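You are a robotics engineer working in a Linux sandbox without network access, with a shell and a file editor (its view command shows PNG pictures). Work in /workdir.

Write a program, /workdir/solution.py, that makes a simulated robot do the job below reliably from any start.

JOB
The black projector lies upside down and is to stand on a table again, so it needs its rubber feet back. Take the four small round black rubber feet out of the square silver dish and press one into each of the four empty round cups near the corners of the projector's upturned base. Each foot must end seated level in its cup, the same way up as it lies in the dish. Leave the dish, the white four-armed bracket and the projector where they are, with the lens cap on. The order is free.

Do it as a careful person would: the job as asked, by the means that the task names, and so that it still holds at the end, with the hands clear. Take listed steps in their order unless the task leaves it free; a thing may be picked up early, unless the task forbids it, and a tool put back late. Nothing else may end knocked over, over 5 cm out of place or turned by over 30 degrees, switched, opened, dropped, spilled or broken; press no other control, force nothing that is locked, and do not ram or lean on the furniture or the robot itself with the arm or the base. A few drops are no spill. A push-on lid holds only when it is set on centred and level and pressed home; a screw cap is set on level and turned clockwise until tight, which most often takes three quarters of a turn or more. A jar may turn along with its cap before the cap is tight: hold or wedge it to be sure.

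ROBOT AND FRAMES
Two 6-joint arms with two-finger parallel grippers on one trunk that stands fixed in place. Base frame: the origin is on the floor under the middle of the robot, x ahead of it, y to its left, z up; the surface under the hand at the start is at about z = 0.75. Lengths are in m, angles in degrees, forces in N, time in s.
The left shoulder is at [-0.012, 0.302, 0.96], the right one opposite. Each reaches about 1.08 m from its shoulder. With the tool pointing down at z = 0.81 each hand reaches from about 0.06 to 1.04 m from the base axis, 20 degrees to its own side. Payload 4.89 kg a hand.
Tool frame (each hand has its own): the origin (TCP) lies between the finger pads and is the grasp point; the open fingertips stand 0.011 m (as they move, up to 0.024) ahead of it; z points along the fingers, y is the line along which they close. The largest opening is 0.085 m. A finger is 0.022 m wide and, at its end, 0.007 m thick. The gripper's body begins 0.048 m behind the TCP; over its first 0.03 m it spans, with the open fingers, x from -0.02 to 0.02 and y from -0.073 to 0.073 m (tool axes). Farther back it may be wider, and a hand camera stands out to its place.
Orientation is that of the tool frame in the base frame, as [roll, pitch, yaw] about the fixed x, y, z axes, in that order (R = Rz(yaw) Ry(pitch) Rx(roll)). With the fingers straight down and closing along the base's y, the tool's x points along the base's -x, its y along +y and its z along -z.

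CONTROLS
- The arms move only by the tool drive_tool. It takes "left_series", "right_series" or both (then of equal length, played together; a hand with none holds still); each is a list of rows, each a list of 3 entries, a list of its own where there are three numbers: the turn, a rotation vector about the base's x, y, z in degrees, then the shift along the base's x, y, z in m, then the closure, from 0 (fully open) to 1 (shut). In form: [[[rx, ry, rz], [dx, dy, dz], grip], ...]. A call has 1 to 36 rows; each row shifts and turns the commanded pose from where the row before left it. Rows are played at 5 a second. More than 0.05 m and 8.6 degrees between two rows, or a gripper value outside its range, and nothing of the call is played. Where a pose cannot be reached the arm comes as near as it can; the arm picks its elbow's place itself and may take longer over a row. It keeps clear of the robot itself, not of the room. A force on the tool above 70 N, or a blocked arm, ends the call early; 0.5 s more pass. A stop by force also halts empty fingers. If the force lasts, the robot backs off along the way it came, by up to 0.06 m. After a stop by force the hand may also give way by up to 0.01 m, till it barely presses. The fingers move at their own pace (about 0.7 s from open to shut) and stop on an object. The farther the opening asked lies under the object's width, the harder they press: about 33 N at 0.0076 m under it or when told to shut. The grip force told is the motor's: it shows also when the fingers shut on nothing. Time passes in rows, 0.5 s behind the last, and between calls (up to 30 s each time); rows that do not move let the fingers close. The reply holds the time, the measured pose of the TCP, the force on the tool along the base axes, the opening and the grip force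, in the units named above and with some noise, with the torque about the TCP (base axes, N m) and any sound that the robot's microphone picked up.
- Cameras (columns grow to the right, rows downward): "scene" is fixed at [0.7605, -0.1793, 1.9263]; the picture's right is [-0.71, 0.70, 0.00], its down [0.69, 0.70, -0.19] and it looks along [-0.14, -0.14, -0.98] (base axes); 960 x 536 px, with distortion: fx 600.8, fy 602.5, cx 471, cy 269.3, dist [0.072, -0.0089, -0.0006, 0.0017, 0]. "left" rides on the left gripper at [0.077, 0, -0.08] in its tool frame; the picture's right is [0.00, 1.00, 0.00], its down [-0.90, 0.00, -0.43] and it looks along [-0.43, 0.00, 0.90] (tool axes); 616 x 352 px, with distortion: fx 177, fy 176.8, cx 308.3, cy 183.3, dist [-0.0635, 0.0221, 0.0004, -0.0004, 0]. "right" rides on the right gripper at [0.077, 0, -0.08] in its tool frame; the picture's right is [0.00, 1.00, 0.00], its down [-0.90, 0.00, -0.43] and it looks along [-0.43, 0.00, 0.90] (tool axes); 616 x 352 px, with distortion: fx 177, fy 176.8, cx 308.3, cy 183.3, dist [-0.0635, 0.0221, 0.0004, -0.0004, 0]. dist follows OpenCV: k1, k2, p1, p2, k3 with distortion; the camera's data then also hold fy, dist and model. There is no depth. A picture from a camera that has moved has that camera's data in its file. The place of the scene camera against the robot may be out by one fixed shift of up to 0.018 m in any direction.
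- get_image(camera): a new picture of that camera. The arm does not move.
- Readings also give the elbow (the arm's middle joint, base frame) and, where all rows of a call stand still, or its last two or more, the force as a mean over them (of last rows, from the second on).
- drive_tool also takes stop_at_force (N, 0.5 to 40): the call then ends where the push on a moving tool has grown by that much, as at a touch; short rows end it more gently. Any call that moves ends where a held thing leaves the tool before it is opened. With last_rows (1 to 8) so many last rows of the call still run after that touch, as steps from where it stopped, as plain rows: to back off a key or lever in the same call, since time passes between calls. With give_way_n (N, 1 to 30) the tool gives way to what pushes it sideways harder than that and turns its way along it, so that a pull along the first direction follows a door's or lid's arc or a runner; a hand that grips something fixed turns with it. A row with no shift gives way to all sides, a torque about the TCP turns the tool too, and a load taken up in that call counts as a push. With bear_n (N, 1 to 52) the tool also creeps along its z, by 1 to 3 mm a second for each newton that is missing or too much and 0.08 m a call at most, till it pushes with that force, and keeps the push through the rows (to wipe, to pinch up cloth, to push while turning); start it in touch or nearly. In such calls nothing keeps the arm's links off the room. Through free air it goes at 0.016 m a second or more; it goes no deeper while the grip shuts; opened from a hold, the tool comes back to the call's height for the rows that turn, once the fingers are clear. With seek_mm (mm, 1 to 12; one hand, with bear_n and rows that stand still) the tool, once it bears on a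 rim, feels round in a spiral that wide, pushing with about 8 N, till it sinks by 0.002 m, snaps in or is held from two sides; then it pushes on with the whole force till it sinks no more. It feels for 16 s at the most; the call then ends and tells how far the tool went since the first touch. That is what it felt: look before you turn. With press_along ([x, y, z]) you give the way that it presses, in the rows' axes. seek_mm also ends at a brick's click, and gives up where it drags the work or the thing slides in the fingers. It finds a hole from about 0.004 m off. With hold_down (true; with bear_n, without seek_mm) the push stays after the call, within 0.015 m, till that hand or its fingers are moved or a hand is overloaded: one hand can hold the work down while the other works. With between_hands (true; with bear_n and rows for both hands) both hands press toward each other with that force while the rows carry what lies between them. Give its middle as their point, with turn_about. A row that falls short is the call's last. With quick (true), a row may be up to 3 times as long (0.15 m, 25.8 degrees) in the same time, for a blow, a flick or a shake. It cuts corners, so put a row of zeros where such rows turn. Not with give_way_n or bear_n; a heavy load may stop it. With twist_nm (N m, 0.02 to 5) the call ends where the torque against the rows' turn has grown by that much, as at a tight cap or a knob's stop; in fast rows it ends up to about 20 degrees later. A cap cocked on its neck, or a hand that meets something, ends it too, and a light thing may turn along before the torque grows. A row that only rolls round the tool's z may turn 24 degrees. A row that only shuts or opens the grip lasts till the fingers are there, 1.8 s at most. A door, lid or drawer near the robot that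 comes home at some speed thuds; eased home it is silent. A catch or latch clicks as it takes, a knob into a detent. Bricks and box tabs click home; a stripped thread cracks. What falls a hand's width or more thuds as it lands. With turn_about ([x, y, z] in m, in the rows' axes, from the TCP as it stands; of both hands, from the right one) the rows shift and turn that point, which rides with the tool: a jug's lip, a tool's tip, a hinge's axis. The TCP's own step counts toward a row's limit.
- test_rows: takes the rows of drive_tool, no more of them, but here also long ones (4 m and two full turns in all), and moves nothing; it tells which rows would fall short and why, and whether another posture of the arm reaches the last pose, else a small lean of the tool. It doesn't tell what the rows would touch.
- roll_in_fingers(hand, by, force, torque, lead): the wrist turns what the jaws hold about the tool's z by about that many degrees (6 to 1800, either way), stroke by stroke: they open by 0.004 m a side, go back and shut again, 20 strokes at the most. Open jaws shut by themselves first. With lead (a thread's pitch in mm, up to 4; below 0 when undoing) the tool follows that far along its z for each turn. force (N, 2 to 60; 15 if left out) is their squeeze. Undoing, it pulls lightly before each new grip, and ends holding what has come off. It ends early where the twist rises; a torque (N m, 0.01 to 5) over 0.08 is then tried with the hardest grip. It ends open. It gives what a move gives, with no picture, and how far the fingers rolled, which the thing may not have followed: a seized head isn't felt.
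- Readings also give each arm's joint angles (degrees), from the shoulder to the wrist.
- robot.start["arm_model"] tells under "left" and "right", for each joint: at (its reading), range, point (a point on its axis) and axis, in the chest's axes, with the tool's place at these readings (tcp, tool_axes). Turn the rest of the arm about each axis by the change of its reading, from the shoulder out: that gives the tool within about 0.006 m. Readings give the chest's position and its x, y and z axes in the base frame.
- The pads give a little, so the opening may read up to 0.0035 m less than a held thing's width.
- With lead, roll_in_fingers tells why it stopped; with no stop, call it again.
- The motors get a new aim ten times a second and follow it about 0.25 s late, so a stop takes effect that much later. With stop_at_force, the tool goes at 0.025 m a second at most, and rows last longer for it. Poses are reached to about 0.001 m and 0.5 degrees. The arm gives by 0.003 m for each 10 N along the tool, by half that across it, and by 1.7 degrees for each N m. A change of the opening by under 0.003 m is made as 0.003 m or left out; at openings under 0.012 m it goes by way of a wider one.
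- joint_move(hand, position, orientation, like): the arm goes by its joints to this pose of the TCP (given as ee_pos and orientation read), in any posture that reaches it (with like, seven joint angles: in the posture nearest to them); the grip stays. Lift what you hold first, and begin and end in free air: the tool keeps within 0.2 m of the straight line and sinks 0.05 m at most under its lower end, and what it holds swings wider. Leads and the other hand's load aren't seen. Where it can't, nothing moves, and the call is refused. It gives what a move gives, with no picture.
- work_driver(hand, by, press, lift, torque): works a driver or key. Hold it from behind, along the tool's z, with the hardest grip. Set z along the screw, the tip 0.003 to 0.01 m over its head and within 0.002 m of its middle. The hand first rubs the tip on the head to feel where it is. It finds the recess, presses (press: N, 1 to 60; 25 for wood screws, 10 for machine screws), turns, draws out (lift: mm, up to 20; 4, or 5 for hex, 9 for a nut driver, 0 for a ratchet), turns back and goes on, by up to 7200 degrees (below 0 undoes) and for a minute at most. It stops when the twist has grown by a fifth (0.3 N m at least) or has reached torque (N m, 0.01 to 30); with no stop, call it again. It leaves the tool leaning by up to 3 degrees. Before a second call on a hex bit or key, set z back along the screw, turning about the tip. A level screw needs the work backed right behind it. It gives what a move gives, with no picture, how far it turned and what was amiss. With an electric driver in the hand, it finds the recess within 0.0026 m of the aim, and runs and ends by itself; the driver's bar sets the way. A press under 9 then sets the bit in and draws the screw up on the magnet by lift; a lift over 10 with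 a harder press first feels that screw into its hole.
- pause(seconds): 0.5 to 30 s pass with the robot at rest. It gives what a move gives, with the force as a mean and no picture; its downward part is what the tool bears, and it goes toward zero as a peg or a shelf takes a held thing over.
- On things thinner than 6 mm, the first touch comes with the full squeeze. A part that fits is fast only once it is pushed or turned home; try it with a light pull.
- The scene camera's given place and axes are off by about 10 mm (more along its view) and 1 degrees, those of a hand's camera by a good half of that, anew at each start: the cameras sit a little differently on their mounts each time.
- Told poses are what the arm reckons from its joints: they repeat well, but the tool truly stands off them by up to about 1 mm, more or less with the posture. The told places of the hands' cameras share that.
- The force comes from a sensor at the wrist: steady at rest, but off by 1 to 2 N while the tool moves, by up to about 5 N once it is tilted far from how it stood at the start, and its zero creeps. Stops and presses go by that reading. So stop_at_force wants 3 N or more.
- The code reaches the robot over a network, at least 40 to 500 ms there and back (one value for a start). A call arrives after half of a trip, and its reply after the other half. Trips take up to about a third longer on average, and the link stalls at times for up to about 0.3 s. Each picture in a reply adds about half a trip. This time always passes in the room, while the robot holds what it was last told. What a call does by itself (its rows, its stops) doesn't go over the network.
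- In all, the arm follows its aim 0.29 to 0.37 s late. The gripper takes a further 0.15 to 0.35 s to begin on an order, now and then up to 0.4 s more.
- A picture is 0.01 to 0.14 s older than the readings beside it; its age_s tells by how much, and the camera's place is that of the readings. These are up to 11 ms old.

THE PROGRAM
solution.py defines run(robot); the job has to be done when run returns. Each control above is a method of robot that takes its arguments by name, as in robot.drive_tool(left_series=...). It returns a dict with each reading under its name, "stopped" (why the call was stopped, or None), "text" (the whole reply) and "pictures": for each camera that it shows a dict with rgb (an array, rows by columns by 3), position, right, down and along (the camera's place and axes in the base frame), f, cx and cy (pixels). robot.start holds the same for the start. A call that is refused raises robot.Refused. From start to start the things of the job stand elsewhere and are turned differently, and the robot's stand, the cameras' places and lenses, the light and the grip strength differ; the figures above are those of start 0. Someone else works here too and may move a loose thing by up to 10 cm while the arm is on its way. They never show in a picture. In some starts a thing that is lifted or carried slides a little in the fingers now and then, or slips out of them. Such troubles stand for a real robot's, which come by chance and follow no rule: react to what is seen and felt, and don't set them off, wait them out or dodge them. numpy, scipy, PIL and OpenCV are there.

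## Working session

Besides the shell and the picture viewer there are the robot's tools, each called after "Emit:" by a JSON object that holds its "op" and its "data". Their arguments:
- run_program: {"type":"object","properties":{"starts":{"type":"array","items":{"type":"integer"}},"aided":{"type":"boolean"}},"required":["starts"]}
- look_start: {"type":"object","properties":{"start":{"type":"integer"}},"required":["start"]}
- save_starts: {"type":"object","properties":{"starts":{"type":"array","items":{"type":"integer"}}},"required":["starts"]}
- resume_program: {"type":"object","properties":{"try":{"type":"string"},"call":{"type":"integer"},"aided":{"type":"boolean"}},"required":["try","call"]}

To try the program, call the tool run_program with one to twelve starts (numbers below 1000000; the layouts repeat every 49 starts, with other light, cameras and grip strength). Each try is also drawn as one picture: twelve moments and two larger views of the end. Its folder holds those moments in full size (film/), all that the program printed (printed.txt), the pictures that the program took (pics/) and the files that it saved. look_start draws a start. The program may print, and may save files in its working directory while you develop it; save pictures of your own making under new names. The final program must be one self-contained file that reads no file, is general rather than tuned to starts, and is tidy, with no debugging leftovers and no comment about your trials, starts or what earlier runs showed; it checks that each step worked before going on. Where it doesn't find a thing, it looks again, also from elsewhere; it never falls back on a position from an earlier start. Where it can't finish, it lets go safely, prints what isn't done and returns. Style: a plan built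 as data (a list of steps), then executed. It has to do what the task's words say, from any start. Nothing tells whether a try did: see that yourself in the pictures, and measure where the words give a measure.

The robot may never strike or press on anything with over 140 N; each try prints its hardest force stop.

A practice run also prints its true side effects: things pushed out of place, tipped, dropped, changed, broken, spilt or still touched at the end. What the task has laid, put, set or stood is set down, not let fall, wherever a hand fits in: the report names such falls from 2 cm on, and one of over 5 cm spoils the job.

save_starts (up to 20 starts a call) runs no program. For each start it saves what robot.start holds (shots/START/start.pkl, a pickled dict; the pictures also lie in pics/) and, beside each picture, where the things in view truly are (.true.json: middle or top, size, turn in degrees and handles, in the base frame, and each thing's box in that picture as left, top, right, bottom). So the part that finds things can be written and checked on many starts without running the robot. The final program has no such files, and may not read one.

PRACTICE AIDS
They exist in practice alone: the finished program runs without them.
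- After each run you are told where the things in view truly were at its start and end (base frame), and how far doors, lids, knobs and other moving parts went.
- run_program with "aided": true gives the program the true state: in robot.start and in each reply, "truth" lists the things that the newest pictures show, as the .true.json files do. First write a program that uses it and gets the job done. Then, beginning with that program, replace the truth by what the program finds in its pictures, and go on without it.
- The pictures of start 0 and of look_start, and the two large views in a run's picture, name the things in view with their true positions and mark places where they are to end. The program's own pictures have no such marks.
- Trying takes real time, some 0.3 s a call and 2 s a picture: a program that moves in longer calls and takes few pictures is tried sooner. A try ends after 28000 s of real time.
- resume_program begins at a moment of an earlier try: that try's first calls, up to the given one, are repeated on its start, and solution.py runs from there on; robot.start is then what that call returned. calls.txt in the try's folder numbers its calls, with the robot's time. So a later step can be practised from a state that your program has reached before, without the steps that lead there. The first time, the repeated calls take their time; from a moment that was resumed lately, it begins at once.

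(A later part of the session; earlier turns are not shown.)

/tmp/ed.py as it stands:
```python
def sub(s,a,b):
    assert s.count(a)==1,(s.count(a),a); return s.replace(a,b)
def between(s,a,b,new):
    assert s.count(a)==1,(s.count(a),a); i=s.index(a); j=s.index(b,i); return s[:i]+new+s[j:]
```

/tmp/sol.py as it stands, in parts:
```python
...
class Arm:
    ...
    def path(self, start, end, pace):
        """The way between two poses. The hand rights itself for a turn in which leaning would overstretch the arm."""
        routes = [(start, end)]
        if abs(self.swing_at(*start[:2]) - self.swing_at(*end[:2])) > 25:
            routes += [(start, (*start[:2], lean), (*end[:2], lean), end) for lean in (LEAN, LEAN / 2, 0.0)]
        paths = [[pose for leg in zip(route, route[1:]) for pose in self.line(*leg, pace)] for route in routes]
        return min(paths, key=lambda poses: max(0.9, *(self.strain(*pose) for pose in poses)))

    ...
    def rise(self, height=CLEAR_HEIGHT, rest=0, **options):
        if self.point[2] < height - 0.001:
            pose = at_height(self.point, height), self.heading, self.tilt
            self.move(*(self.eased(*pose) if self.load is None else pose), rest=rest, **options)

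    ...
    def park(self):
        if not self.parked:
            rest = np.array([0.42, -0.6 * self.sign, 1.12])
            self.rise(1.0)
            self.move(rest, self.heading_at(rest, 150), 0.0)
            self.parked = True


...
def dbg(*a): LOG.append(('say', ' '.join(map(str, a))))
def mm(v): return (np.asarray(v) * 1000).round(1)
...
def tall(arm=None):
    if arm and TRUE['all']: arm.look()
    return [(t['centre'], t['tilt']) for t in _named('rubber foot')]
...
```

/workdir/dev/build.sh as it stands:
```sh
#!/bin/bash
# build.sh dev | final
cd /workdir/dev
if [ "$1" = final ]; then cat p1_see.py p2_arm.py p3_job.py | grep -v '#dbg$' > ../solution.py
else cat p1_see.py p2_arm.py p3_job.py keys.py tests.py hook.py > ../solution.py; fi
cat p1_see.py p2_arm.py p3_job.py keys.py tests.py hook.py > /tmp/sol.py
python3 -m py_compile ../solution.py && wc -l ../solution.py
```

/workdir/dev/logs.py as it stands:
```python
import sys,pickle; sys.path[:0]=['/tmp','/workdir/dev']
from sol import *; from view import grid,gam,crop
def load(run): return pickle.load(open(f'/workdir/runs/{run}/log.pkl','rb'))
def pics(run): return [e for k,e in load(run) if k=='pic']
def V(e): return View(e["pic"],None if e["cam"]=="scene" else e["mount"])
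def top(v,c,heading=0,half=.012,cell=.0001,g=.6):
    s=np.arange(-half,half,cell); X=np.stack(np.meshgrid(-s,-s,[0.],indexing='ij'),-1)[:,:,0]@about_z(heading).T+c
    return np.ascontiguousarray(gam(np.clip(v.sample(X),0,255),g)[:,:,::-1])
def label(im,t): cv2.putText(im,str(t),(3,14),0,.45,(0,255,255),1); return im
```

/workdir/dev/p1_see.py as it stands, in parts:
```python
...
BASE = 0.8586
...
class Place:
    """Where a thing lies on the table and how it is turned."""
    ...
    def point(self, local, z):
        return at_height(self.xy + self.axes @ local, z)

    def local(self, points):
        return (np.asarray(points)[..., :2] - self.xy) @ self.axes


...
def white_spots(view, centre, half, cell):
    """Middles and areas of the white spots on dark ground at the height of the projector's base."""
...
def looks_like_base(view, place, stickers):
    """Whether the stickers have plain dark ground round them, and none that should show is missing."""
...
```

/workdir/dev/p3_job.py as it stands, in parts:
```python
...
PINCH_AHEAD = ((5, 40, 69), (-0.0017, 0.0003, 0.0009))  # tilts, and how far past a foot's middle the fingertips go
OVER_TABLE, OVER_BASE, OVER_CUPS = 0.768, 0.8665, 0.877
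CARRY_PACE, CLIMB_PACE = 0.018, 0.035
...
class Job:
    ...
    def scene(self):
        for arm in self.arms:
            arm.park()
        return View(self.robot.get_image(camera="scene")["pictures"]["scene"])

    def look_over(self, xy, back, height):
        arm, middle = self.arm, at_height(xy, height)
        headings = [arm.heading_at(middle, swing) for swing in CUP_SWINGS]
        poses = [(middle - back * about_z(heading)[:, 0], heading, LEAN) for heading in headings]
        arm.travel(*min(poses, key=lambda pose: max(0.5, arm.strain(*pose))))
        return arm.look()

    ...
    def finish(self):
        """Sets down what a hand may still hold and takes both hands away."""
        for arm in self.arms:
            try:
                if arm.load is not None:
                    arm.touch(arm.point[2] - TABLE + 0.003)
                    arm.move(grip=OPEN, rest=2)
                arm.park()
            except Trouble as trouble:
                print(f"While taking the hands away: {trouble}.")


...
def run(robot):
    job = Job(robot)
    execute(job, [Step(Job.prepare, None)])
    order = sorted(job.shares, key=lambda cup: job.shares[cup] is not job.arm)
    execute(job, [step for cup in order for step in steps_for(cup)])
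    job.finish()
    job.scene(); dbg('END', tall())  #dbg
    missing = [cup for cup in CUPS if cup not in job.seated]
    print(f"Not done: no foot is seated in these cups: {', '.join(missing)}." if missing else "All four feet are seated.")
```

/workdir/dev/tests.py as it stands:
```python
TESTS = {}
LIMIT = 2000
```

```bash
cd /workdir/dev; cat > /tmp/e.py <<'E'
from ed import *
s=open('/workdir/dev/p3_job.py').read()
s=sub(s,'''        """Sets down what a hand may still hold and takes both hands away."""''','''        """Sets down what a hand may still hold and lifts both hands well clear."""''')
s=sub(s,'''                arm.park()
            except Trouble as trouble:
                print(f"While taking''','''                if arm is self.arm and self.seated:
                    arm.rise(OVERHEAD - 0.05)
                    self.look_over(self.projector.xy, 0.17, OVERHEAD)
                else:
                    arm.park()
            except Trouble as trouble:
                print(f"While taking''')
s=sub(s,'OVER_TABLE, OVER_BASE, OVER_CUPS = 0.768, 0.8665, 0.877','OVER_TABLE, OVER_BASE, OVER_CUPS, OVERHEAD = 0.768, 0.8665, 0.877, 1.03')
s=sub(s,"    job.scene(); dbg('END', tall())  #dbg\n","    dbg('END', tall(job.arm))  #dbg\n")
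open('/workdir/dev/p3_job.py','w').write(s)
E
PYTHONPATH=/tmp python3 /tmp/e.py; printf 'TESTS = {}\nLIMIT = 1500\n' > tests.py; ./build.sh dev; rm -f /tmp/sv_035*
```

```text
1570 ../solution.py
```

Emit:
{"op": "run_program", "data": {"starts": [77,78,79,80,82,83,84,85,86,87,88,65], "aided": true}}

```text
start 77: the program ran to its end; ended at 564 s after 464 calls; force stops 0; side effects: none; picture: runs/038_start77/film.png
truly, at the start (base frame, m): lens side rear foot cup top [0.704, 0.424, 0.865], turned 1.0 degrees; lens side front foot cup top [0.708, 0.266, 0.865], turned 1.0 degrees; vent side rear foot cup top [0.475, 0.419, 0.865], turned 1.0 degrees; vent side front foot cup top [0.479, 0.261, 0.865], turned 1.0 degrees; screw dish middle [0.53, 0.0, 0.756], turned -90.0 degrees; projector middle [0.592, 0.326, 0.81], turned 1.0 degrees; lens cap middle [0.677, 0.172, 0.822], turned 1.0 degrees; ceiling bracket middle [1.156, -0.24, 0.775], turned -90.0 degrees; tilt foot middle [0.61, 0.23, 0.857], turned 1.0 degrees; focus ring middle [0.677, 0.182, 0.822], turned to 20.0 degrees (shut 0.0, open 120.0); dust filter middle [0.449, 0.352, 0.817], turned 1.0 degrees
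truly, at the end (base frame, m): lens side rear foot cup top [0.704, 0.425, 0.865], turned 1.0 degrees; lens side front foot cup top [0.707, 0.266, 0.865], turned 1.0 degrees; vent side rear foot cup top [0.475, 0.419, 0.865], turned 1.0 degrees; vent side front foot cup top [0.479, 0.261, 0.865], turned 1.0 degrees; screw dish middle [0.53, 0.0, 0.756], turned -90.0 degrees; projector middle [0.592, 0.326, 0.81], turned 1.0 degrees; lens cap middle [0.677, 0.173, 0.822], turned 1.0 degrees; ceiling bracket middle [1.156, -0.24, 0.775], turned -90.0 degrees; dust filter middle [0.449, 0.352, 0.817], turned 1.0 degrees; tilt foot middle [0.61, 0.23, 0.857], turned 1.0 degrees; focus ring middle [0.677, 0.182, 0.822], turned to 20.0 degrees (shut 0.0, open 120.0)
truly, parts that move: focus ring turns from 0 (shut) to 120 (open) degrees: 20 at the start, 20 to 20 on the way, 20 at the end; console power button slides from 0 (shut) to 2 (open) mm: -0 at the start, -0 to -0 on the way, -0 at the end; projector source button slides from 0 (shut) to 2 (open) mm: -0 at the start, -0 to -0 on the way, -0 at the end; projector power button slides from 0 (shut) to 2 (open) mm: -0 at the start, -0 to -0 on the way, -0 at the end
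All four feet are seated.

start 78: the program ran to its end; ended at 582 s after 460 calls; force stops 0; side effects: none; picture: runs/038_start78/film.png
truly, at the start (base frame, m): rubber foot middle [0.548, -0.068, 0.756], turned -90.0 degrees; lens side rear foot cup top [0.86, -0.079, 0.865], turned -124.0 degrees; rubber foot middle [0.512, -0.068, 0.756], turned -90.0 degrees; lens side front foot cup top [0.729, 0.01, 0.865], turned -124.0 degrees; rubber foot middle [0.548, -0.032, 0.756], turned -90.0 degrees; vent side rear foot cup top [0.99, 0.109, 0.865], turned -124.0 degrees; rubber foot middle [0.512, -0.032, 0.756], turned -90.0 degrees; vent side front foot cup top [0.859, 0.199, 0.865], turned -124.0 degrees; screw dish middle [0.53, -0.05, 0.756], turned -90.0 degrees; projector middle [0.846, 0.069, 0.81], turned -124.0 degrees; lens cap middle [0.671, 0.09, 0.822], turned -124.0 degrees; ceiling bracket middle [1.156, -0.29, 0.775], turned -90.0 degrees; tilt foot middle [0.758, 0.111, 0.857], turned -124.0 degrees; focus ring middle [0.679, 0.084, 0.822], turned to 20.0 degrees (shut 0.0, open 120.0)
truly, at the end (base frame, m): rubber foot middle [0.86, -0.079, 0.868], turned -59.0 degrees; lens side rear foot cup top [0.86, -0.079, 0.865], turned -124.0 degrees; rubber foot middle [0.729, 0.011, 0.868], turned -50.0 degrees; lens side front foot cup top [0.729, 0.01, 0.865], turned -124.0 degrees; rubber foot middle [0.989, 0.11, 0.868], turned -22.0 degrees; vent side rear foot cup top [0.99, 0.109, 0.865], turned -124.0 degrees; rubber foot middle [0.859, 0.198, 0.868], turned -42.0 degrees; vent side front foot cup top [0.859, 0.199, 0.865], turned -124.0 degrees; screw dish middle [0.53, -0.05, 0.756], turned -90.0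 degrees; projector middle [0.846, 0.069, 0.81], turned -124.0 degrees; lens cap middle [0.671, 0.09, 0.822], turned -124.0 degrees; ceiling bracket middle [1.156, -0.29, 0.775], turned -90.0 degrees; tilt foot middle [0.758, 0.11, 0.857], turned -124.0 degrees; focus ring middle [0.679, 0.084, 0.822], turned to 20.0 degrees (shut 0.0, open 120.0); dust filter middle [0.95, 0.17, 0.817], turned -124.0 degrees
truly, parts that move: focus ring turns from 0 (shut) to 120 (open) degrees: 20 at the start, 20 to 20 on the way, 20 at the end; console power button slides from 0 (shut) to 2 (open) mm: -0 at the start, -0 to -0 on the way, -0 at the end
All four feet are seated.

start 79: the program ran to its end; ended at 590 s after 496 calls; force stops 0; side effects: none; picture: runs/038_start79/film.png
truly, at the start (base frame, m): lens side rear foot cup top [0.739, 0.374, 0.865], turned 16.0 degrees; lens side front foot cup top [0.782, 0.221, 0.865], turned 16.0 degrees; vent side rear foot cup top [0.519, 0.312, 0.865], turned 16.0 degrees; vent side front foot cup top [0.561, 0.16, 0.865], turned 16.0 degrees; screw dish middle [0.53, 0.0, 0.756], turned -90.0 degrees; projector middle [0.655, 0.251, 0.81], turned 16.0 degrees; lens cap middle [0.775, 0.123, 0.822], turned 16.0 degrees; ceiling bracket middle [1.156, -0.24, 0.775], turned -90.0 degrees; dust filter middle [0.51, 0.241, 0.817], turned 16.0 degrees; tilt foot middle [0.696, 0.163, 0.857], turned 16.0 degrees
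truly, at the end (base frame, m): lens side rear foot cup top [0.739, 0.374, 0.865], turned 16.0 degrees; lens side front foot cup top [0.782, 0.221, 0.865], turned 16.0 degrees; vent side rear foot cup top [0.519, 0.313, 0.865], turned 16.0 degrees; vent side front foot cup top [0.561, 0.16, 0.865], turned 16.0 degrees; screw dish middle [0.53, 0.0, 0.756], turned -90.0 degrees; projector middle [0.655, 0.251, 0.81], turned 16.0 degrees; lens cap middle [0.775, 0.123, 0.822], turned 16.0 degrees; ceiling bracket middle [1.156, -0.24, 0.775], turned -90.0 degrees; tilt foot middle [0.696, 0.163, 0.857], turned 16.0 degrees; dust filter middle [0.51, 0.241, 0.817], turned 16.0 degrees; focus ring middle [0.772, 0.132, 0.822], turned to 20.0 degrees (shut 0.0, open 120.0)
truly, parts that move: focus ring turns from 0 (shut) to 120 (open) degrees: 20 at the start, 20 to 20 on the way, 20 at the end; console power button slides from 0 (shut) to 2 (open) mm: -0 at the start, -0 to -0 on the way, -0 at the end; inner pliers handle turns from 0 (shut) to 172 (open) degrees: -0 at the start, -0 to -0 on the way, -0 at the end; outer pliers handle turns from 0 (shut) to 172 (open) degrees: -0 at the start, -0 to -0 on the way, -0 at the end
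All four feet are seated.

start 80: the program ran to its end; ended at 1501 s after 593 calls; force stops 0; side effects: none; picture: runs/038_start80/film.png
truly, at the start (base frame, m): lens side rear foot cup top [0.852, 0.26, 0.865], turned -16.0 degrees; lens side front foot cup top [0.808, 0.107, 0.865], turned -16.0 degrees; vent side rear foot cup top [0.633, 0.324, 0.865], turned -16.0 degrees; vent side front foot cup top [0.588, 0.171, 0.865], turned -16.0 degrees; screw dish middle [0.63, -0.1, 0.756], turned -90.0 degrees; projector middle [0.716, 0.2, 0.81], turned -16.0 degrees; lens cap middle [0.751, 0.027, 0.822], turned -16.0 degrees; ceiling bracket middle [1.256, -0.34, 0.775], turned -90.0 degrees; dust filter middle [0.588, 0.267, 0.817], turned -16.0 degrees; tilt foot middle [0.704, 0.103, 0.857], turned -16.0 degrees
truly, at the end (base frame, m): lens side rear foot cup top [0.852, 0.26, 0.865], turned -16.0 degrees; lens side front foot cup top [0.808, 0.107, 0.865], turned -16.0 degrees; vent side rear foot cup top [0.633, 0.324, 0.865], turned -16.0 degrees; vent side front foot cup top [0.588, 0.171, 0.865], turned -16.0 degrees; screw dish middle [0.63, -0.1, 0.756], turned -90.0 degrees; projector middle [0.716, 0.2, 0.81], turned -16.0 degrees; lens cap middle [0.751, 0.027, 0.822], turned -16.0 degrees; ceiling bracket middle [1.256, -0.34, 0.775], turned -90.0 degrees; tilt foot middle [0.704, 0.103, 0.857], turned -16.0 degrees; focus ring middle [0.753, 0.037, 0.822], turned to 20.0 degrees (shut 0.0, open 120.0); dust filter middle [0.588, 0.267, 0.817], turned -16.0 degrees; console power button middle [0.974, 0.307, 0.788], slid to -0.0 (shut 0.0, open 0.002)
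truly, parts that move: focus ring turns from 0 (shut) to 120 (open) degrees: 20 at the start, 20 to 20 on the way, 20 at the end; console power button slides from 0 (shut) to 2 (open) mm: -0 at the start, -0 to -0 on the way, -0 at the end
prepare (all cups): the projector is not in sight.
prepare (all cups): the projector is not in sight.
prepare (all cups): the projector is not in sight.
prepare (all cups): the projector is not in sight.
prepare (all cups): the projector is not in sight.
prepare (all cups): the projector is not in sight.
prepare (all cups): the projector is not in sight.
prepare (all cups): the projector is not in sight.
prepare (all cups): the projector is not in sight.
prepare (all cups): the projector is not in sight.
prepare (all cups): the projector is not in sight.
prepare (all cups): the projector is not in sight.
measure (lens side rear): the projector is not in sight.
measure (lens side rear): right arm: it fell short of its aim.
measure (lens side rear): the projector is not in sight.
measure (lens side front): the projector is not in sight.
measure (lens side front): the projector is not in sight.
measure (lens side front): the projector is not in sight.
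measure (vent side rear): the projector is not in sight.
measure (vent side rear): the projector is not in sight.
measure (vent side rear): the projector is not in sight.
measure (vent side front): the projector is not in sight.
measure (vent side front): the projector is not in sight.

start 82: the program ran to its end; ended at 786 s after 509 calls; force stops 1, the hardest at 70 N; side effects: none; picture: runs/038_start82/film.png
truly, at the start (base frame, m): rubber foot middle [0.548, -0.068, 0.756], turned -90.0 degrees; lens side rear foot cup top [1.03, -0.067, 0.865], turned -70.0 degrees; rubber foot middle [0.512, -0.068, 0.756], turned -90.0 degrees; lens side front foot cup top [0.881, -0.122, 0.865], turned -70.0 degrees; rubber foot middle [0.548, -0.032, 0.756], turned -90.0 degrees; vent side rear foot cup top [0.951, 0.147, 0.865], turned -70.0 degrees; rubber foot middle [0.512, -0.032, 0.756], turned -90.0 degrees; vent side front foot cup top [0.802, 0.093, 0.865], turned -70.0 degrees; screw dish middle [0.53, -0.05, 0.756], turned -90.0 degrees; projector middle [0.901, 0.007, 0.81], turned -70.0 degrees; lens cap middle [0.783, -0.123, 0.822], turned -70.0 degrees; ceiling bracket middle [1.156, -0.29, 0.775], turned -90.0 degrees; focus ring middle [0.792, -0.12, 0.822], turned to 20.0 degrees (shut 0.0, open 120.0); tilt foot middle [0.816, -0.041, 0.857], turned -70.0 degrees
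truly, at the end (base frame, m): rubber foot middle [1.034, -0.065, 0.868], turned 133.0 degrees; lens side rear foot cup top [1.034, -0.065, 0.865], turned -69.0 degrees; rubber foot middle [0.885, -0.122, 0.868], turned 143.0 degrees; lens side front foot cup top [0.885, -0.122, 0.865], turned -69.0 degrees; rubber foot middle [0.952, 0.148, 0.868], turned -39.0 degrees; vent side rear foot cup top [0.952, 0.149, 0.865], turned -69.0 degrees; rubber foot middle [0.803, 0.091, 0.868], turned 153.0 degrees; vent side front foot cup top [0.804, 0.092, 0.865], turned -69.0 degrees; screw dish middle [0.53, -0.05, 0.756], turned -90.0 degrees; projector middle [0.903, 0.007, 0.81], turned -69.0 degrees; lens cap middle [0.787, -0.124, 0.822], turned -69.0 degrees; ceiling bracket middle [1.156, -0.29, 0.775], turned -90.0 degrees; tilt foot middle [0.819, -0.042, 0.857], turned -69.0 degrees; dust filter middle [0.88, 0.151, 0.817], turned -69.0 degrees; focus ring middle [0.796, -0.121, 0.822], turned to 20.0 degrees (shut 0.0, open 120.0)
truly, parts that move: focus ring turns from 0 (shut) to 120 (open) degrees: 20 at the start, 20 to 20 on the way, 20 at the end; console power button slides from 0 (shut) to 2 (open) mm: -0 at the start, -0 to -0 on the way, -0 at the end; inner pliers handle turns from 0 (shut) to 172 (open) degrees: -0 at the start, -0 to -0 on the way, -0 at the end; second bracket arm slides from -48 (shut) to 22 (open) mm: 0 at the start, 0 to 0 on the way, 0 at the end; second arm pivot turns from -60 (shut) to 40 (open) degrees: -0 at the start, -0 to -0 on the way, -0 at the end; first bracket arm slides from -46 (shut) to 24 (open) mm: -0 at the start, -0 to -0 on the way, -0 at the end
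insert (lens side rear): right arm: the foot slipped out of the fingers.
All four feet are seated.

start 83: the program ran to its end; ended at 592 s after 476 calls; force stops 0; side effects: none; picture: runs/038_start83/film.png
truly, at the start (base frame, m): lens side rear foot cup top [0.95, -0.105, 0.865], turned -75.0 degrees; lens side front foot cup top [0.797, -0.145, 0.865], turned -75.0 degrees; vent side rear foot cup top [0.892, 0.116, 0.865], turned -75.0 degrees; vent side front foot cup top [0.739, 0.076, 0.865], turned -75.0 degrees; screw dish middle [0.53, -0.1, 0.756], turned -90.0 degrees; projector middle [0.829, -0.019, 0.81], turned -75.0 degrees; lens cap middle [0.699, -0.137, 0.822], turned -75.0 degrees; ceiling bracket middle [1.156, -0.34, 0.775], turned -90.0 degrees; focus ring middle [0.708, -0.135, 0.822], turned to 20.0 degrees (shut 0.0, open 120.0); tilt foot middle [0.74, -0.059, 0.857], turned -75.0 degrees; dust filter middle [0.821, 0.126, 0.817], turned -75.0 degrees
truly, at the end (base frame, m): lens side rear foot cup top [0.95, -0.105, 0.865], turned -75.0 degrees; lens side front foot cup top [0.797, -0.145, 0.865], turned -75.0 degrees; vent side rear foot cup top [0.892, 0.116, 0.865], turned -75.0 degrees; vent side front foot cup top [0.739, 0.076, 0.865], turned -75.0 degrees; screw dish middle [0.53, -0.1, 0.756], turned -90.0 degrees; projector middle [0.829, -0.019, 0.81], turned -75.0 degrees; lens cap middle [0.699, -0.137, 0.822], turned -75.0 degrees; ceiling bracket middle [1.156, -0.34, 0.775], turned -90.0 degrees; tilt foot middle [0.74, -0.059, 0.857], turned -75.0 degrees; focus ring middle [0.708, -0.135, 0.822], turned to 20.0 degrees (shut 0.0, open 120.0); dust filter middle [0.821, 0.126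, 0.817], turned -75.0 degrees
truly, parts that move: focus ring turns from 0 (shut) to 120 (open) degrees: 20 at the start, 20 to 20 on the way, 20 at the end; inner pliers handle turns from 0 (shut) to 172 (open) degrees: -0 at the start, -0 to -0 on the way, -0 at the end; outer pliers handle turns from 0 (shut) to 172 (open) degrees: -0 at the start, -0 to -0 on the way, -0 at the end; first bracket arm slides from -46 (shut) to 24 (open) mm: -0 at the start, -0 to -0 on the way, -0 at the end; second bracket arm slides from -48 (shut) to 22 (open) mm: 0 at the start, 0 to 0 on the way, 0 at the end; second arm pivot turns from -60 (shut) to 40 (open) degrees: -0 at the start, -0 to -0 on the way, -0 at the end; console power button slides from 0 (shut) to 2 (open) mm: -0 at the start, -0 to -0 on the way, -0 at the end
All four feet are seated.

start 84: the program ran to its end; ended at 584 s after 510 calls; force stops 0; side effects: none; picture: runs/038_start84/film.png
truly, at the start (base frame, m): lens side rear foot cup top [1.083, 0.263, 0.865], turned -9.0 degrees; lens side front foot cup top [1.057, 0.106, 0.865], turned -9.0 degrees; vent side rear foot cup top [0.858, 0.3, 0.865], turned -9.0 degrees; vent side front foot cup top [0.832, 0.144, 0.865], turned -9.0 degrees; screw dish middle [0.63, 0.0, 0.756], turned -90.0 degrees; projector middle [0.955, 0.187, 0.81], turned -9.0 degrees; lens cap middle [1.01, 0.02, 0.822], turned -9.0 degrees; ceiling bracket middle [1.256, -0.24, 0.775], turned -90.0 degrees; dust filter middle [0.819, 0.239, 0.817], turned -9.0 degrees
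truly, at the end (base frame, m): lens side rear foot cup top [1.083, 0.263, 0.865], turned -9.0 degrees; lens side front foot cup top [1.057, 0.106, 0.865], turned -9.0 degrees; vent side rear foot cup top [0.858, 0.3, 0.865], turned -9.0 degrees; vent side front foot cup top [0.832, 0.144, 0.865], turned -9.0 degrees; screw dish middle [0.63, 0.0, 0.756], turned -90.0 degrees; projector middle [0.955, 0.187, 0.81], turned -9.0 degrees; lens cap middle [1.01, 0.02, 0.822], turned -9.0 degrees; ceiling bracket middle [1.256, -0.24, 0.775], turned -90.0 degrees; dust filter middle [0.819, 0.239, 0.817], turned -9.0 degrees; tilt foot middle [0.955, 0.09, 0.857], turned -9.0 degrees; focus ring middle [1.011, 0.03, 0.822], turned to 20.0 degrees (shut 0.0, open 120.0)
truly, parts that move: focus ring turns from 0 (shut) to 120 (open) degrees: 20 at the start, 20 to 20 on the way, 20 at the end; console power button slides from 0 (shut) to 2 (open) mm: -0 at the start, -0 to -0 on the way, -0 at the end; second bracket arm slides from -48 (shut) to 22 (open) mm: 0 at the start, 0 to 0 on the way, 0 at the end
All four feet are seated.

start 85: the program ran to its end; ended at 669 s after 442 calls; force stops 0; side effects: none; picture: runs/038_start85/film.png
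truly, at the start (base frame, m): lens side rear foot cup top [0.642, 0.473, 0.865], turned 49.0 degrees; lens side front foot cup top [0.761, 0.368, 0.865], turned 49.0 degrees; vent side rear foot cup top [0.491, 0.301, 0.865], turned 49.0 degrees; vent side front foot cup top [0.61, 0.196, 0.865], turned 49.0 degrees; screw dish middle [0.58, 0.0, 0.756], turned -90.0 degrees; projector middle [0.638, 0.323, 0.81], turned 49.0 degrees; lens cap middle [0.809, 0.282, 0.822], turned 49.0 degrees; ceiling bracket middle [1.206, -0.24, 0.775], turned -90.0 degrees; tilt foot middle [0.721, 0.272, 0.857], turned 49.0 degrees; dust filter middle [0.523, 0.236, 0.817], turned 49.0 degrees; focus ring middle [0.802, 0.289, 0.822], turned to 20.0 degrees (shut 0.0, open 120.0)
truly, at the end (base frame, m): lens side rear foot cup top [0.642, 0.473, 0.865], turned 49.0 degrees; lens side front foot cup top [0.761, 0.368, 0.865], turned 49.0 degrees; vent side rear foot cup top [0.491, 0.301, 0.865], turned 49.0 degrees; vent side front foot cup top [0.61, 0.196, 0.865], turned 49.0 degrees; screw dish middle [0.58, 0.0, 0.756], turned -90.0 degrees; projector middle [0.638, 0.324, 0.81], turned 49.0 degrees; lens cap middle [0.809, 0.282, 0.822], turned 49.0 degrees; ceiling bracket middle [1.206, -0.24, 0.775], turned -90.0 degrees; dust filter middle [0.523, 0.236, 0.817], turned 49.0 degrees; tilt foot middle [0.721, 0.272, 0.857], turned 49.0 degrees; focus ring middle [0.802, 0.289, 0.822], turned to 20.0 degrees (shut 0.0, open 120.0)
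truly, parts that move: focus ring turns from 0 (shut) to 120 (open) degrees: 20 at the start, 20 to 20 on the way, 20 at the end; console power button slides from 0 (shut) to 2 (open) mm: -0 at the start, -0 to -0 on the way, -0 at the end; projector source button slides from 0 (shut) to 2 (open) mm: -0 at the start, -0 to -0 on the way, -0 at the end; projector power button slides from 0 (shut) to 2 (open) mm: -0 at the start, -0 to -0 on the way, -0 at the end
All four feet are seated.

start 86: the program ran to its end; ended at 792 s after 499 calls; force stops 0; side effects: none; picture: runs/038_start86/film.png
truly, at the start (base frame, m): rubber foot middle [0.648, -0.068, 0.756], turned -90.0 degrees; lens side rear foot cup top [1.046, -0.125, 0.865], turned -96.0 degrees; rubber foot middle [0.612, -0.068, 0.756], turned -90.0 degrees; lens side front foot cup top [0.888, -0.107, 0.865], turned -96.0 degrees; rubber foot middle [0.648, -0.032, 0.756], turned -90.0 degrees; vent side rear foot cup top [1.071, 0.103, 0.865], turned -96.0 degrees; rubber foot middle [0.612, -0.032, 0.756], turned -90.0 degrees; vent side front foot cup top [0.914, 0.12, 0.865], turned -96.0 degrees; screw dish middle [0.63, -0.05, 0.756], turned -90.0 degrees; projector middle [0.963, 0.0, 0.81], turned -96.0 degrees; lens cap middle [0.8, -0.064, 0.822], turned -96.0 degrees; ceiling bracket middle [1.256, -0.29, 0.775], turned -90.0 degrees; focus ring middle [0.809, -0.066, 0.822], turned to 20.0 degrees (shut 0.0, open 120.0)
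truly, at the end (base frame, m): rubber foot middle [1.046, -0.126, 0.868], turned -126.0 degrees; lens side rear foot cup top [1.046, -0.125, 0.865], turned -96.0 degrees; rubber foot middle [0.889, -0.108, 0.868], turned -129.0 degrees; lens side front foot cup top [0.888, -0.107, 0.865], turned -96.0 degrees; rubber foot middle [1.07, 0.103, 0.868], turned -62.0 degrees; vent side rear foot cup top [1.071, 0.103, 0.865], turned -96.0 degrees; rubber foot middle [0.913, 0.12, 0.868], turned -51.0 degrees; vent side front foot cup top [0.913, 0.12, 0.865], turned -96.0 degrees; screw dish middle [0.63, -0.05, 0.756], turned -90.0 degrees; projector middle [0.963, 0.0, 0.81], turned -96.0 degrees; lens cap middle [0.8, -0.065, 0.822], turned -96.0 degrees; ceiling bracket middle [1.256, -0.29, 0.775], turned -90.0 degrees; tilt foot middle [0.866, -0.006, 0.857], turned -96.0 degrees; focus ring middle [0.809, -0.066, 0.822], turned to 20.0 degrees (shut 0.0, open 120.0); dust filter middle [1.008, 0.137, 0.817], turned -96.0 degrees
truly, parts that move: focus ring turns from 0 (shut) to 120 (open) degrees: 20 at the start, 20 to 20 on the way, 20 at the end; console power button slides from 0 (shut) to 2 (open) mm: -0 at the start, -0 to -0 on the way, -0 at the end; inner pliers handle turns from 0 (shut) to 172 (open) degrees: -0 at the start, -0 to -0 on the way, -0 at the end; outer pliers handle turns from 0 (shut) to 172 (open) degrees: -0 at the start, -0 to -0 on the way, -0 at the end
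All four feet are seated.

start 87: the program ran to its end; ended at 574 s after 450 calls; force stops 0; side effects: none; picture: runs/038_start87/film.png
truly, at the start (base frame, m): rubber foot middle [0.648, -0.018, 0.756], turned -90.0 degrees; lens side rear foot cup top [0.96, -0.027, 0.865], turned -104.0 degrees; rubber foot middle [0.612, -0.018, 0.756], turned -90.0 degrees; lens side front foot cup top [0.805, 0.011, 0.865], turned -104.0 degrees; rubber foot middle [0.648, 0.018, 0.756], turned -90.0 degrees; vent side rear foot cup top [1.013, 0.196, 0.865], turned -104.0 degrees; rubber foot middle [0.612, 0.018, 0.756], turned -90.0 degrees; vent side front foot cup top [0.859, 0.233, 0.865], turned -104.0 degrees; screw dish middle [0.63, 0.0, 0.756], turned -90.0 degrees; projector middle [0.893, 0.107, 0.81], turned -104.0 degrees; lens cap middle [0.723, 0.064, 0.822], turned -104.0 degrees; ceiling bracket middle [1.256, -0.24, 0.775], turned -90.0 degrees; tilt foot middle [0.796, 0.114, 0.857], turned -104.0 degrees; focus ring middle [0.732, 0.062, 0.822], turned to 20.0 degrees (shut 0.0, open 120.0); dust filter middle [0.955, 0.238, 0.817], turned -104.0 degrees
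truly, at the end (base frame, m): rubber foot middle [0.959, -0.027, 0.868], turned -58.0 degrees; lens side rear foot cup top [0.959, -0.027, 0.865], turned -104.0 degrees; rubber foot middle [0.805, 0.01, 0.868], turned -83.0 degrees; lens side front foot cup top [0.805, 0.011, 0.865], turned -104.0 degrees; rubber foot middle [1.013, 0.195, 0.868], turned -41.0 degrees; vent side rear foot cup top [1.013, 0.196, 0.865], turned -104.0 degrees; rubber foot middle [0.859, 0.232, 0.868], turned -40.0 degrees; vent side front foot cup top [0.859, 0.233, 0.865], turned -104.0 degrees; screw dish middle [0.63, 0.0, 0.756], turned -90.0 degrees; projector middle [0.893, 0.107, 0.81], turned -104.0 degrees; lens cap middle [0.723, 0.064, 0.822], turned -104.0 degrees; ceiling bracket middle [1.256, -0.24, 0.775], turned -90.0 degrees; tilt foot middle [0.796, 0.114, 0.857], turned -104.0 degrees; focus ring middle [0.732, 0.062, 0.822], turned to 20.0 degrees (shut 0.0, open 120.0); dust filter middle [0.955, 0.238, 0.817], turned -104.0 degrees
truly, parts that move: focus ring turns from 0 (shut) to 120 (open) degrees: 20 at the start, 20 to 20 on the way, 20 at the end; console power button slides from 0 (shut) to 2 (open) mm: -0 at the start, -0 to -0 on the way, -0 at the end
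All four feet are seated.

start 88: the program ran to its end; ended at 577 s after 422 calls; force stops 0; side effects: none; picture: runs/038_start88/film.png
truly, at the start (base frame, m): rubber foot middle [0.648, -0.118, 0.756], turned -90.0 degrees; lens side rear foot cup top [0.825, 0.193, 0.865], turned -23.0 degrees; rubber foot middle [0.612, -0.118, 0.756], turned -90.0 degrees; lens side front foot cup top [0.762, 0.047, 0.865], turned -23.0 degrees; rubber foot middle [0.648, -0.082, 0.756], turned -90.0 degrees; vent side rear foot cup top [0.614, 0.283, 0.865], turned -23.0 degrees; rubber foot middle [0.612, -0.082, 0.756], turned -90.0 degrees; vent side front foot cup top [0.552, 0.137, 0.865], turned -23.0 degrees; screw dish middle [0.63, -0.1, 0.756], turned -90.0 degrees; projector middle [0.682, 0.15, 0.81], turned -23.0 degrees; lens cap middle [0.696, -0.025, 0.822], turned -23.0 degrees; ceiling bracket middle [1.256, -0.34, 0.775], turned -90.0 degrees; dust filter middle [0.563, 0.233, 0.817], turned -23.0 degrees; tilt foot middle [0.658, 0.055, 0.857], turned -23.0 degrees; focus ring middle [0.699, -0.016, 0.822], turned to 20.0 degrees (shut 0.0, open 120.0)
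truly, at the end (base frame, m): rubber foot middle [0.824, 0.192, 0.868], turned -111.0 degrees; lens side rear foot cup top [0.825, 0.193, 0.865], turned -23.0 degrees; rubber foot middle [0.763, 0.047, 0.868], turned -152.0 degrees; lens side front foot cup top [0.762, 0.047, 0.865], turned -23.0 degrees; rubber foot middle [0.614, 0.282, 0.868], turned -163.0 degrees; vent side rear foot cup top [0.615, 0.283, 0.865], turned -23.0 degrees; rubber foot middle [0.552, 0.137, 0.868], turned -108.0 degrees; vent side front foot cup top [0.552, 0.137, 0.865], turned -23.0 degrees; screw dish middle [0.63, -0.1, 0.756], turned -90.0 degrees; projector middle [0.682, 0.15, 0.81], turned -23.0 degrees; lens cap middle [0.696, -0.025, 0.822], turned -23.0 degrees; ceiling bracket middle [1.256, -0.34, 0.775], turned -90.0 degrees; tilt foot middle [0.659, 0.055, 0.857], turned -23.0 degrees; focus ring middle [0.699, -0.016, 0.822], turned to 20.0 degrees (shut 0.0, open 120.0); dust filter middle [0.563, 0.233, 0.817], turned -23.0 degrees
truly, parts that move: focus ring turns from 0 (shut) to 120 (open) degrees: 20 at the start, 20 to 20 on the way, 20 at the end; console power button slides from 0 (shut) to 2 (open) mm: -0 at the start, -0 to -0 on the way, -0 at the end
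All four feet are seated.

start 65: the program ran to its end; ended at 624 s after 535 calls; force stops 0; side effects: none; picture: runs/038_start65/film.png
truly, at the start (base frame, m): lens side rear foot cup top [0.507, -0.377, 0.865], turned 178.0 degrees; lens side front foot cup top [0.513, -0.218, 0.865], turned 178.0 degrees; vent side rear foot cup top [0.736, -0.385, 0.865], turned 178.0 degrees; vent side front foot cup top [0.741, -0.227, 0.865], turned 178.0 degrees; screw dish middle [0.58, -0.05, 0.756], turned -90.0 degrees; projector middle [0.625, -0.285, 0.81], turned 178.0 degrees; lens cap middle [0.549, -0.127, 0.822], turned 178.0 degrees; ceiling bracket middle [1.206, -0.29, 0.775], turned -90.0 degrees; focus ring middle [0.549, -0.136, 0.822], turned to 20.0 degrees (shut 0.0, open 120.0); dust filter middle [0.766, -0.32, 0.817], turned 178.0 degrees; tilt foot middle [0.613, -0.189, 0.857], turned 178.0 degrees
truly, at the end (base frame, m): lens side rear foot cup top [0.507, -0.377, 0.865], turned 178.0 degrees; rubber foot middle [0.512, -0.218, 0.868], turned -82.0 degrees; lens side front foot cup top [0.513, -0.218, 0.865], turned 178.0 degrees; vent side rear foot cup top [0.736, -0.385, 0.865], turned 178.0 degrees; rubber foot middle [0.742, -0.227, 0.868], turned -71.0 degrees; vent side front foot cup top [0.742, -0.227, 0.865], turned 178.0 degrees; screw dish middle [0.58, -0.05, 0.756], turned -90.0 degrees; projector middle [0.625, -0.285, 0.81], turned 178.0 degrees; lens cap middle [0.549, -0.127, 0.822], turned 178.0 degrees; ceiling bracket middle [1.206, -0.29, 0.775], turned -90.0 degrees; tilt foot middle [0.613, -0.189, 0.857], turned 178.0 degrees; focus ring middle [0.549, -0.136, 0.822], turned to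 20.0 degrees (shut 0.0, open 120.0); dust filter middle [0.766, -0.32, 0.817], turned 178.0 degrees
truly, parts that move: focus ring turns from 0 (shut) to 120 (open) degrees: 20 at the start, 20 to 20 on the way, 20 at the end; outer pliers handle turns from 0 (shut) to 172 (open) degrees: -0 at the start, -0 to -0 on the way, -0 at the end; inner pliers handle turns from 0 (shut) to 172 (open) degrees: -0 at the start, -0 to -0 on the way, -0 at the end
All four feet are seated.
```

```bash
cd /workdir; grep -h "^END" runs/038_*/dbg.txt | sed -E 's/\[[-0-9.]+, [-0-9.]+, //g' | tr '\n' ' '; echo; cat > /tmp/t23.py <<'E'
import sys; sys.path[:0]=['/workdir/dev']
from logs import *
P=pics('038_start80'); print([e['cam'][0] for e in P[:12]], open('runs/038_start80/dbg.txt').read()[:500])
pl=Place((0.716,0.2),-16); ims=[]
for e in [e for e in P if e['cam']!='scene'][:3]:
    v=V(e); sp,ar=white_spots(v,pl.xy,.3,.001); L=pl.local(sp); m=np.abs(L).max(1)<.15
    print(e['cam'],mm(L[m]).round().tolist(),(ar[m]*1e4).round(1), looks_like_base(v,pl,np.ones(4,bool)))
    ims.append(top(v,pl.point((0,0),BASE),pl.yaw+90,half=.16,cell=.001,g=1))
cv2.imwrite('/tmp/a.png',np.hstack(ims))
E
python3 /tmp/t23.py; grep -B7 -A3 "^STOP" runs/038_start82/dbg.txt | cut -c1-170
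```

```text
END [(0.868], 0)] END [] END [(0.868], 0), (0.868], 0), (0.868], 0), (0.868], 0)] END [] END [(0.868], 0), (0.868], 0), (0.868], 0), (0.868], 0)] END [] END [] END [] END [(0.868], 0), (0.868], 0), (0.868], 0), (0.868], 0)] END [(0.868], 0), (0.868], 0), (0.868], 0), (0.868], 0)] END [(0.868], 0), (0.868], 0), (0.868], 0), (0.868], 0)] 
['s', 'r', 'r', 's', 'r', 'r', 's', 'r', 'r', 'r', 'r', 'r'] == prepare None 0.0
  dish score 0.52 ([-6.0, 2.0], 0.0)
share r 0.49 cup 12/48; r 0.12 cup 12/40; r 0.12 cup 12/40; r 0.12 cup 12/40;
TROUBLE prepare the projector is not in sight at [0.7178 0.0118 1.0492] []
== prepare None 71.7
  dish score 0.51 ([-6.0, 2.0], 0.0)
share r 0.49 cup 12/48; r 0.12 cup 12/40; r 0.12 cup 12/40; r 0.12 cup 12/40;
TROUBLE prepare the projector is not in sight at [0.717  0.0119 1.0495] []
== prepare None 145.2
  dish score 0.51 ([-6.0, 2.0], 0.0)
share r 0.49 cup 12/
right [[-144.0, 72.0], [-144.0, 119.0], [-127.0, 133.0], [-101.0, 147.0], [-6.0, -66.0], [-22.0, 35.0], [38.0, -122.0], [6.0, 73.0], [8.0, 110.0], [82.0, -130.0], [107.0, 132.0], [142.0, 132.0]] [2.8 7.  0.9 3.8 3.  0.8 1.1 6.9 1.7 2.2 1.7 8.2] False
right [[-142.0, -1.0], [-145.0, 60.0], [-86.0, -87.0], [-142.0, 115.0], [-121.0, 132.0], [-5.0, -59.0], [5.0, 76.0], [9.0, 111.0], [104.0, 133.0], [132.0, 133.0], [144.0, 137.0]] [4.3 6.3 2.3 5.4 1.3 3.  6.8 1.6 1.5 0.7 4. ] False
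right [[-145.0, 70.0], [-127.0, 133.0], [-6.0, -66.0], [38.0, -121.0], [-5.0, 36.0], [6.0, 73.0], [8.0, 110.0], [82.0, -129.0], [107.0, 132.0], [142.0, 131.0], [150.0, 75.0]] [3.6 0.9 3.1 1.3 0.8 6.8 1.7 2.3 1.7 8.5 1.7] False
  cup [-1.2, -0.4] vs guess [ 0.2 -0.1] 3.5 1.0
  cup [-1.6, -0.4] vs guess [-0.1 -0.1] 3.4 1.0
== regrip lens side rear 184.5
  ledge 0.92 [-1.5, -0.6, 1.6] guess [0.5, 0.4, -2.8] bright 62 118
grip floor -1.3 up 0.1 0.01 13.5
held [ 0.  -0.2  1.2] true ([1.6, -0.4, 1.7], 1)
== insert lens side rear 203.9
STOP stopped in row 8 (right hand): the force on the tool passed its limit at 70 N (the readings are from after the stop); the commanded pose is now the measured one [-0.
TROUBLE insert right arm: the foot slipped out of the fingers at [ 1.0284 -0.0682  0.868 ] [([1.034, -0.065, 0.868], 0), ([0.548, -0.068, 0.756], 0), ([0.548, -0.032, 0.7
== measure lens side rear 216.5
projector ([-1.2, -0.1], 0.0)
```

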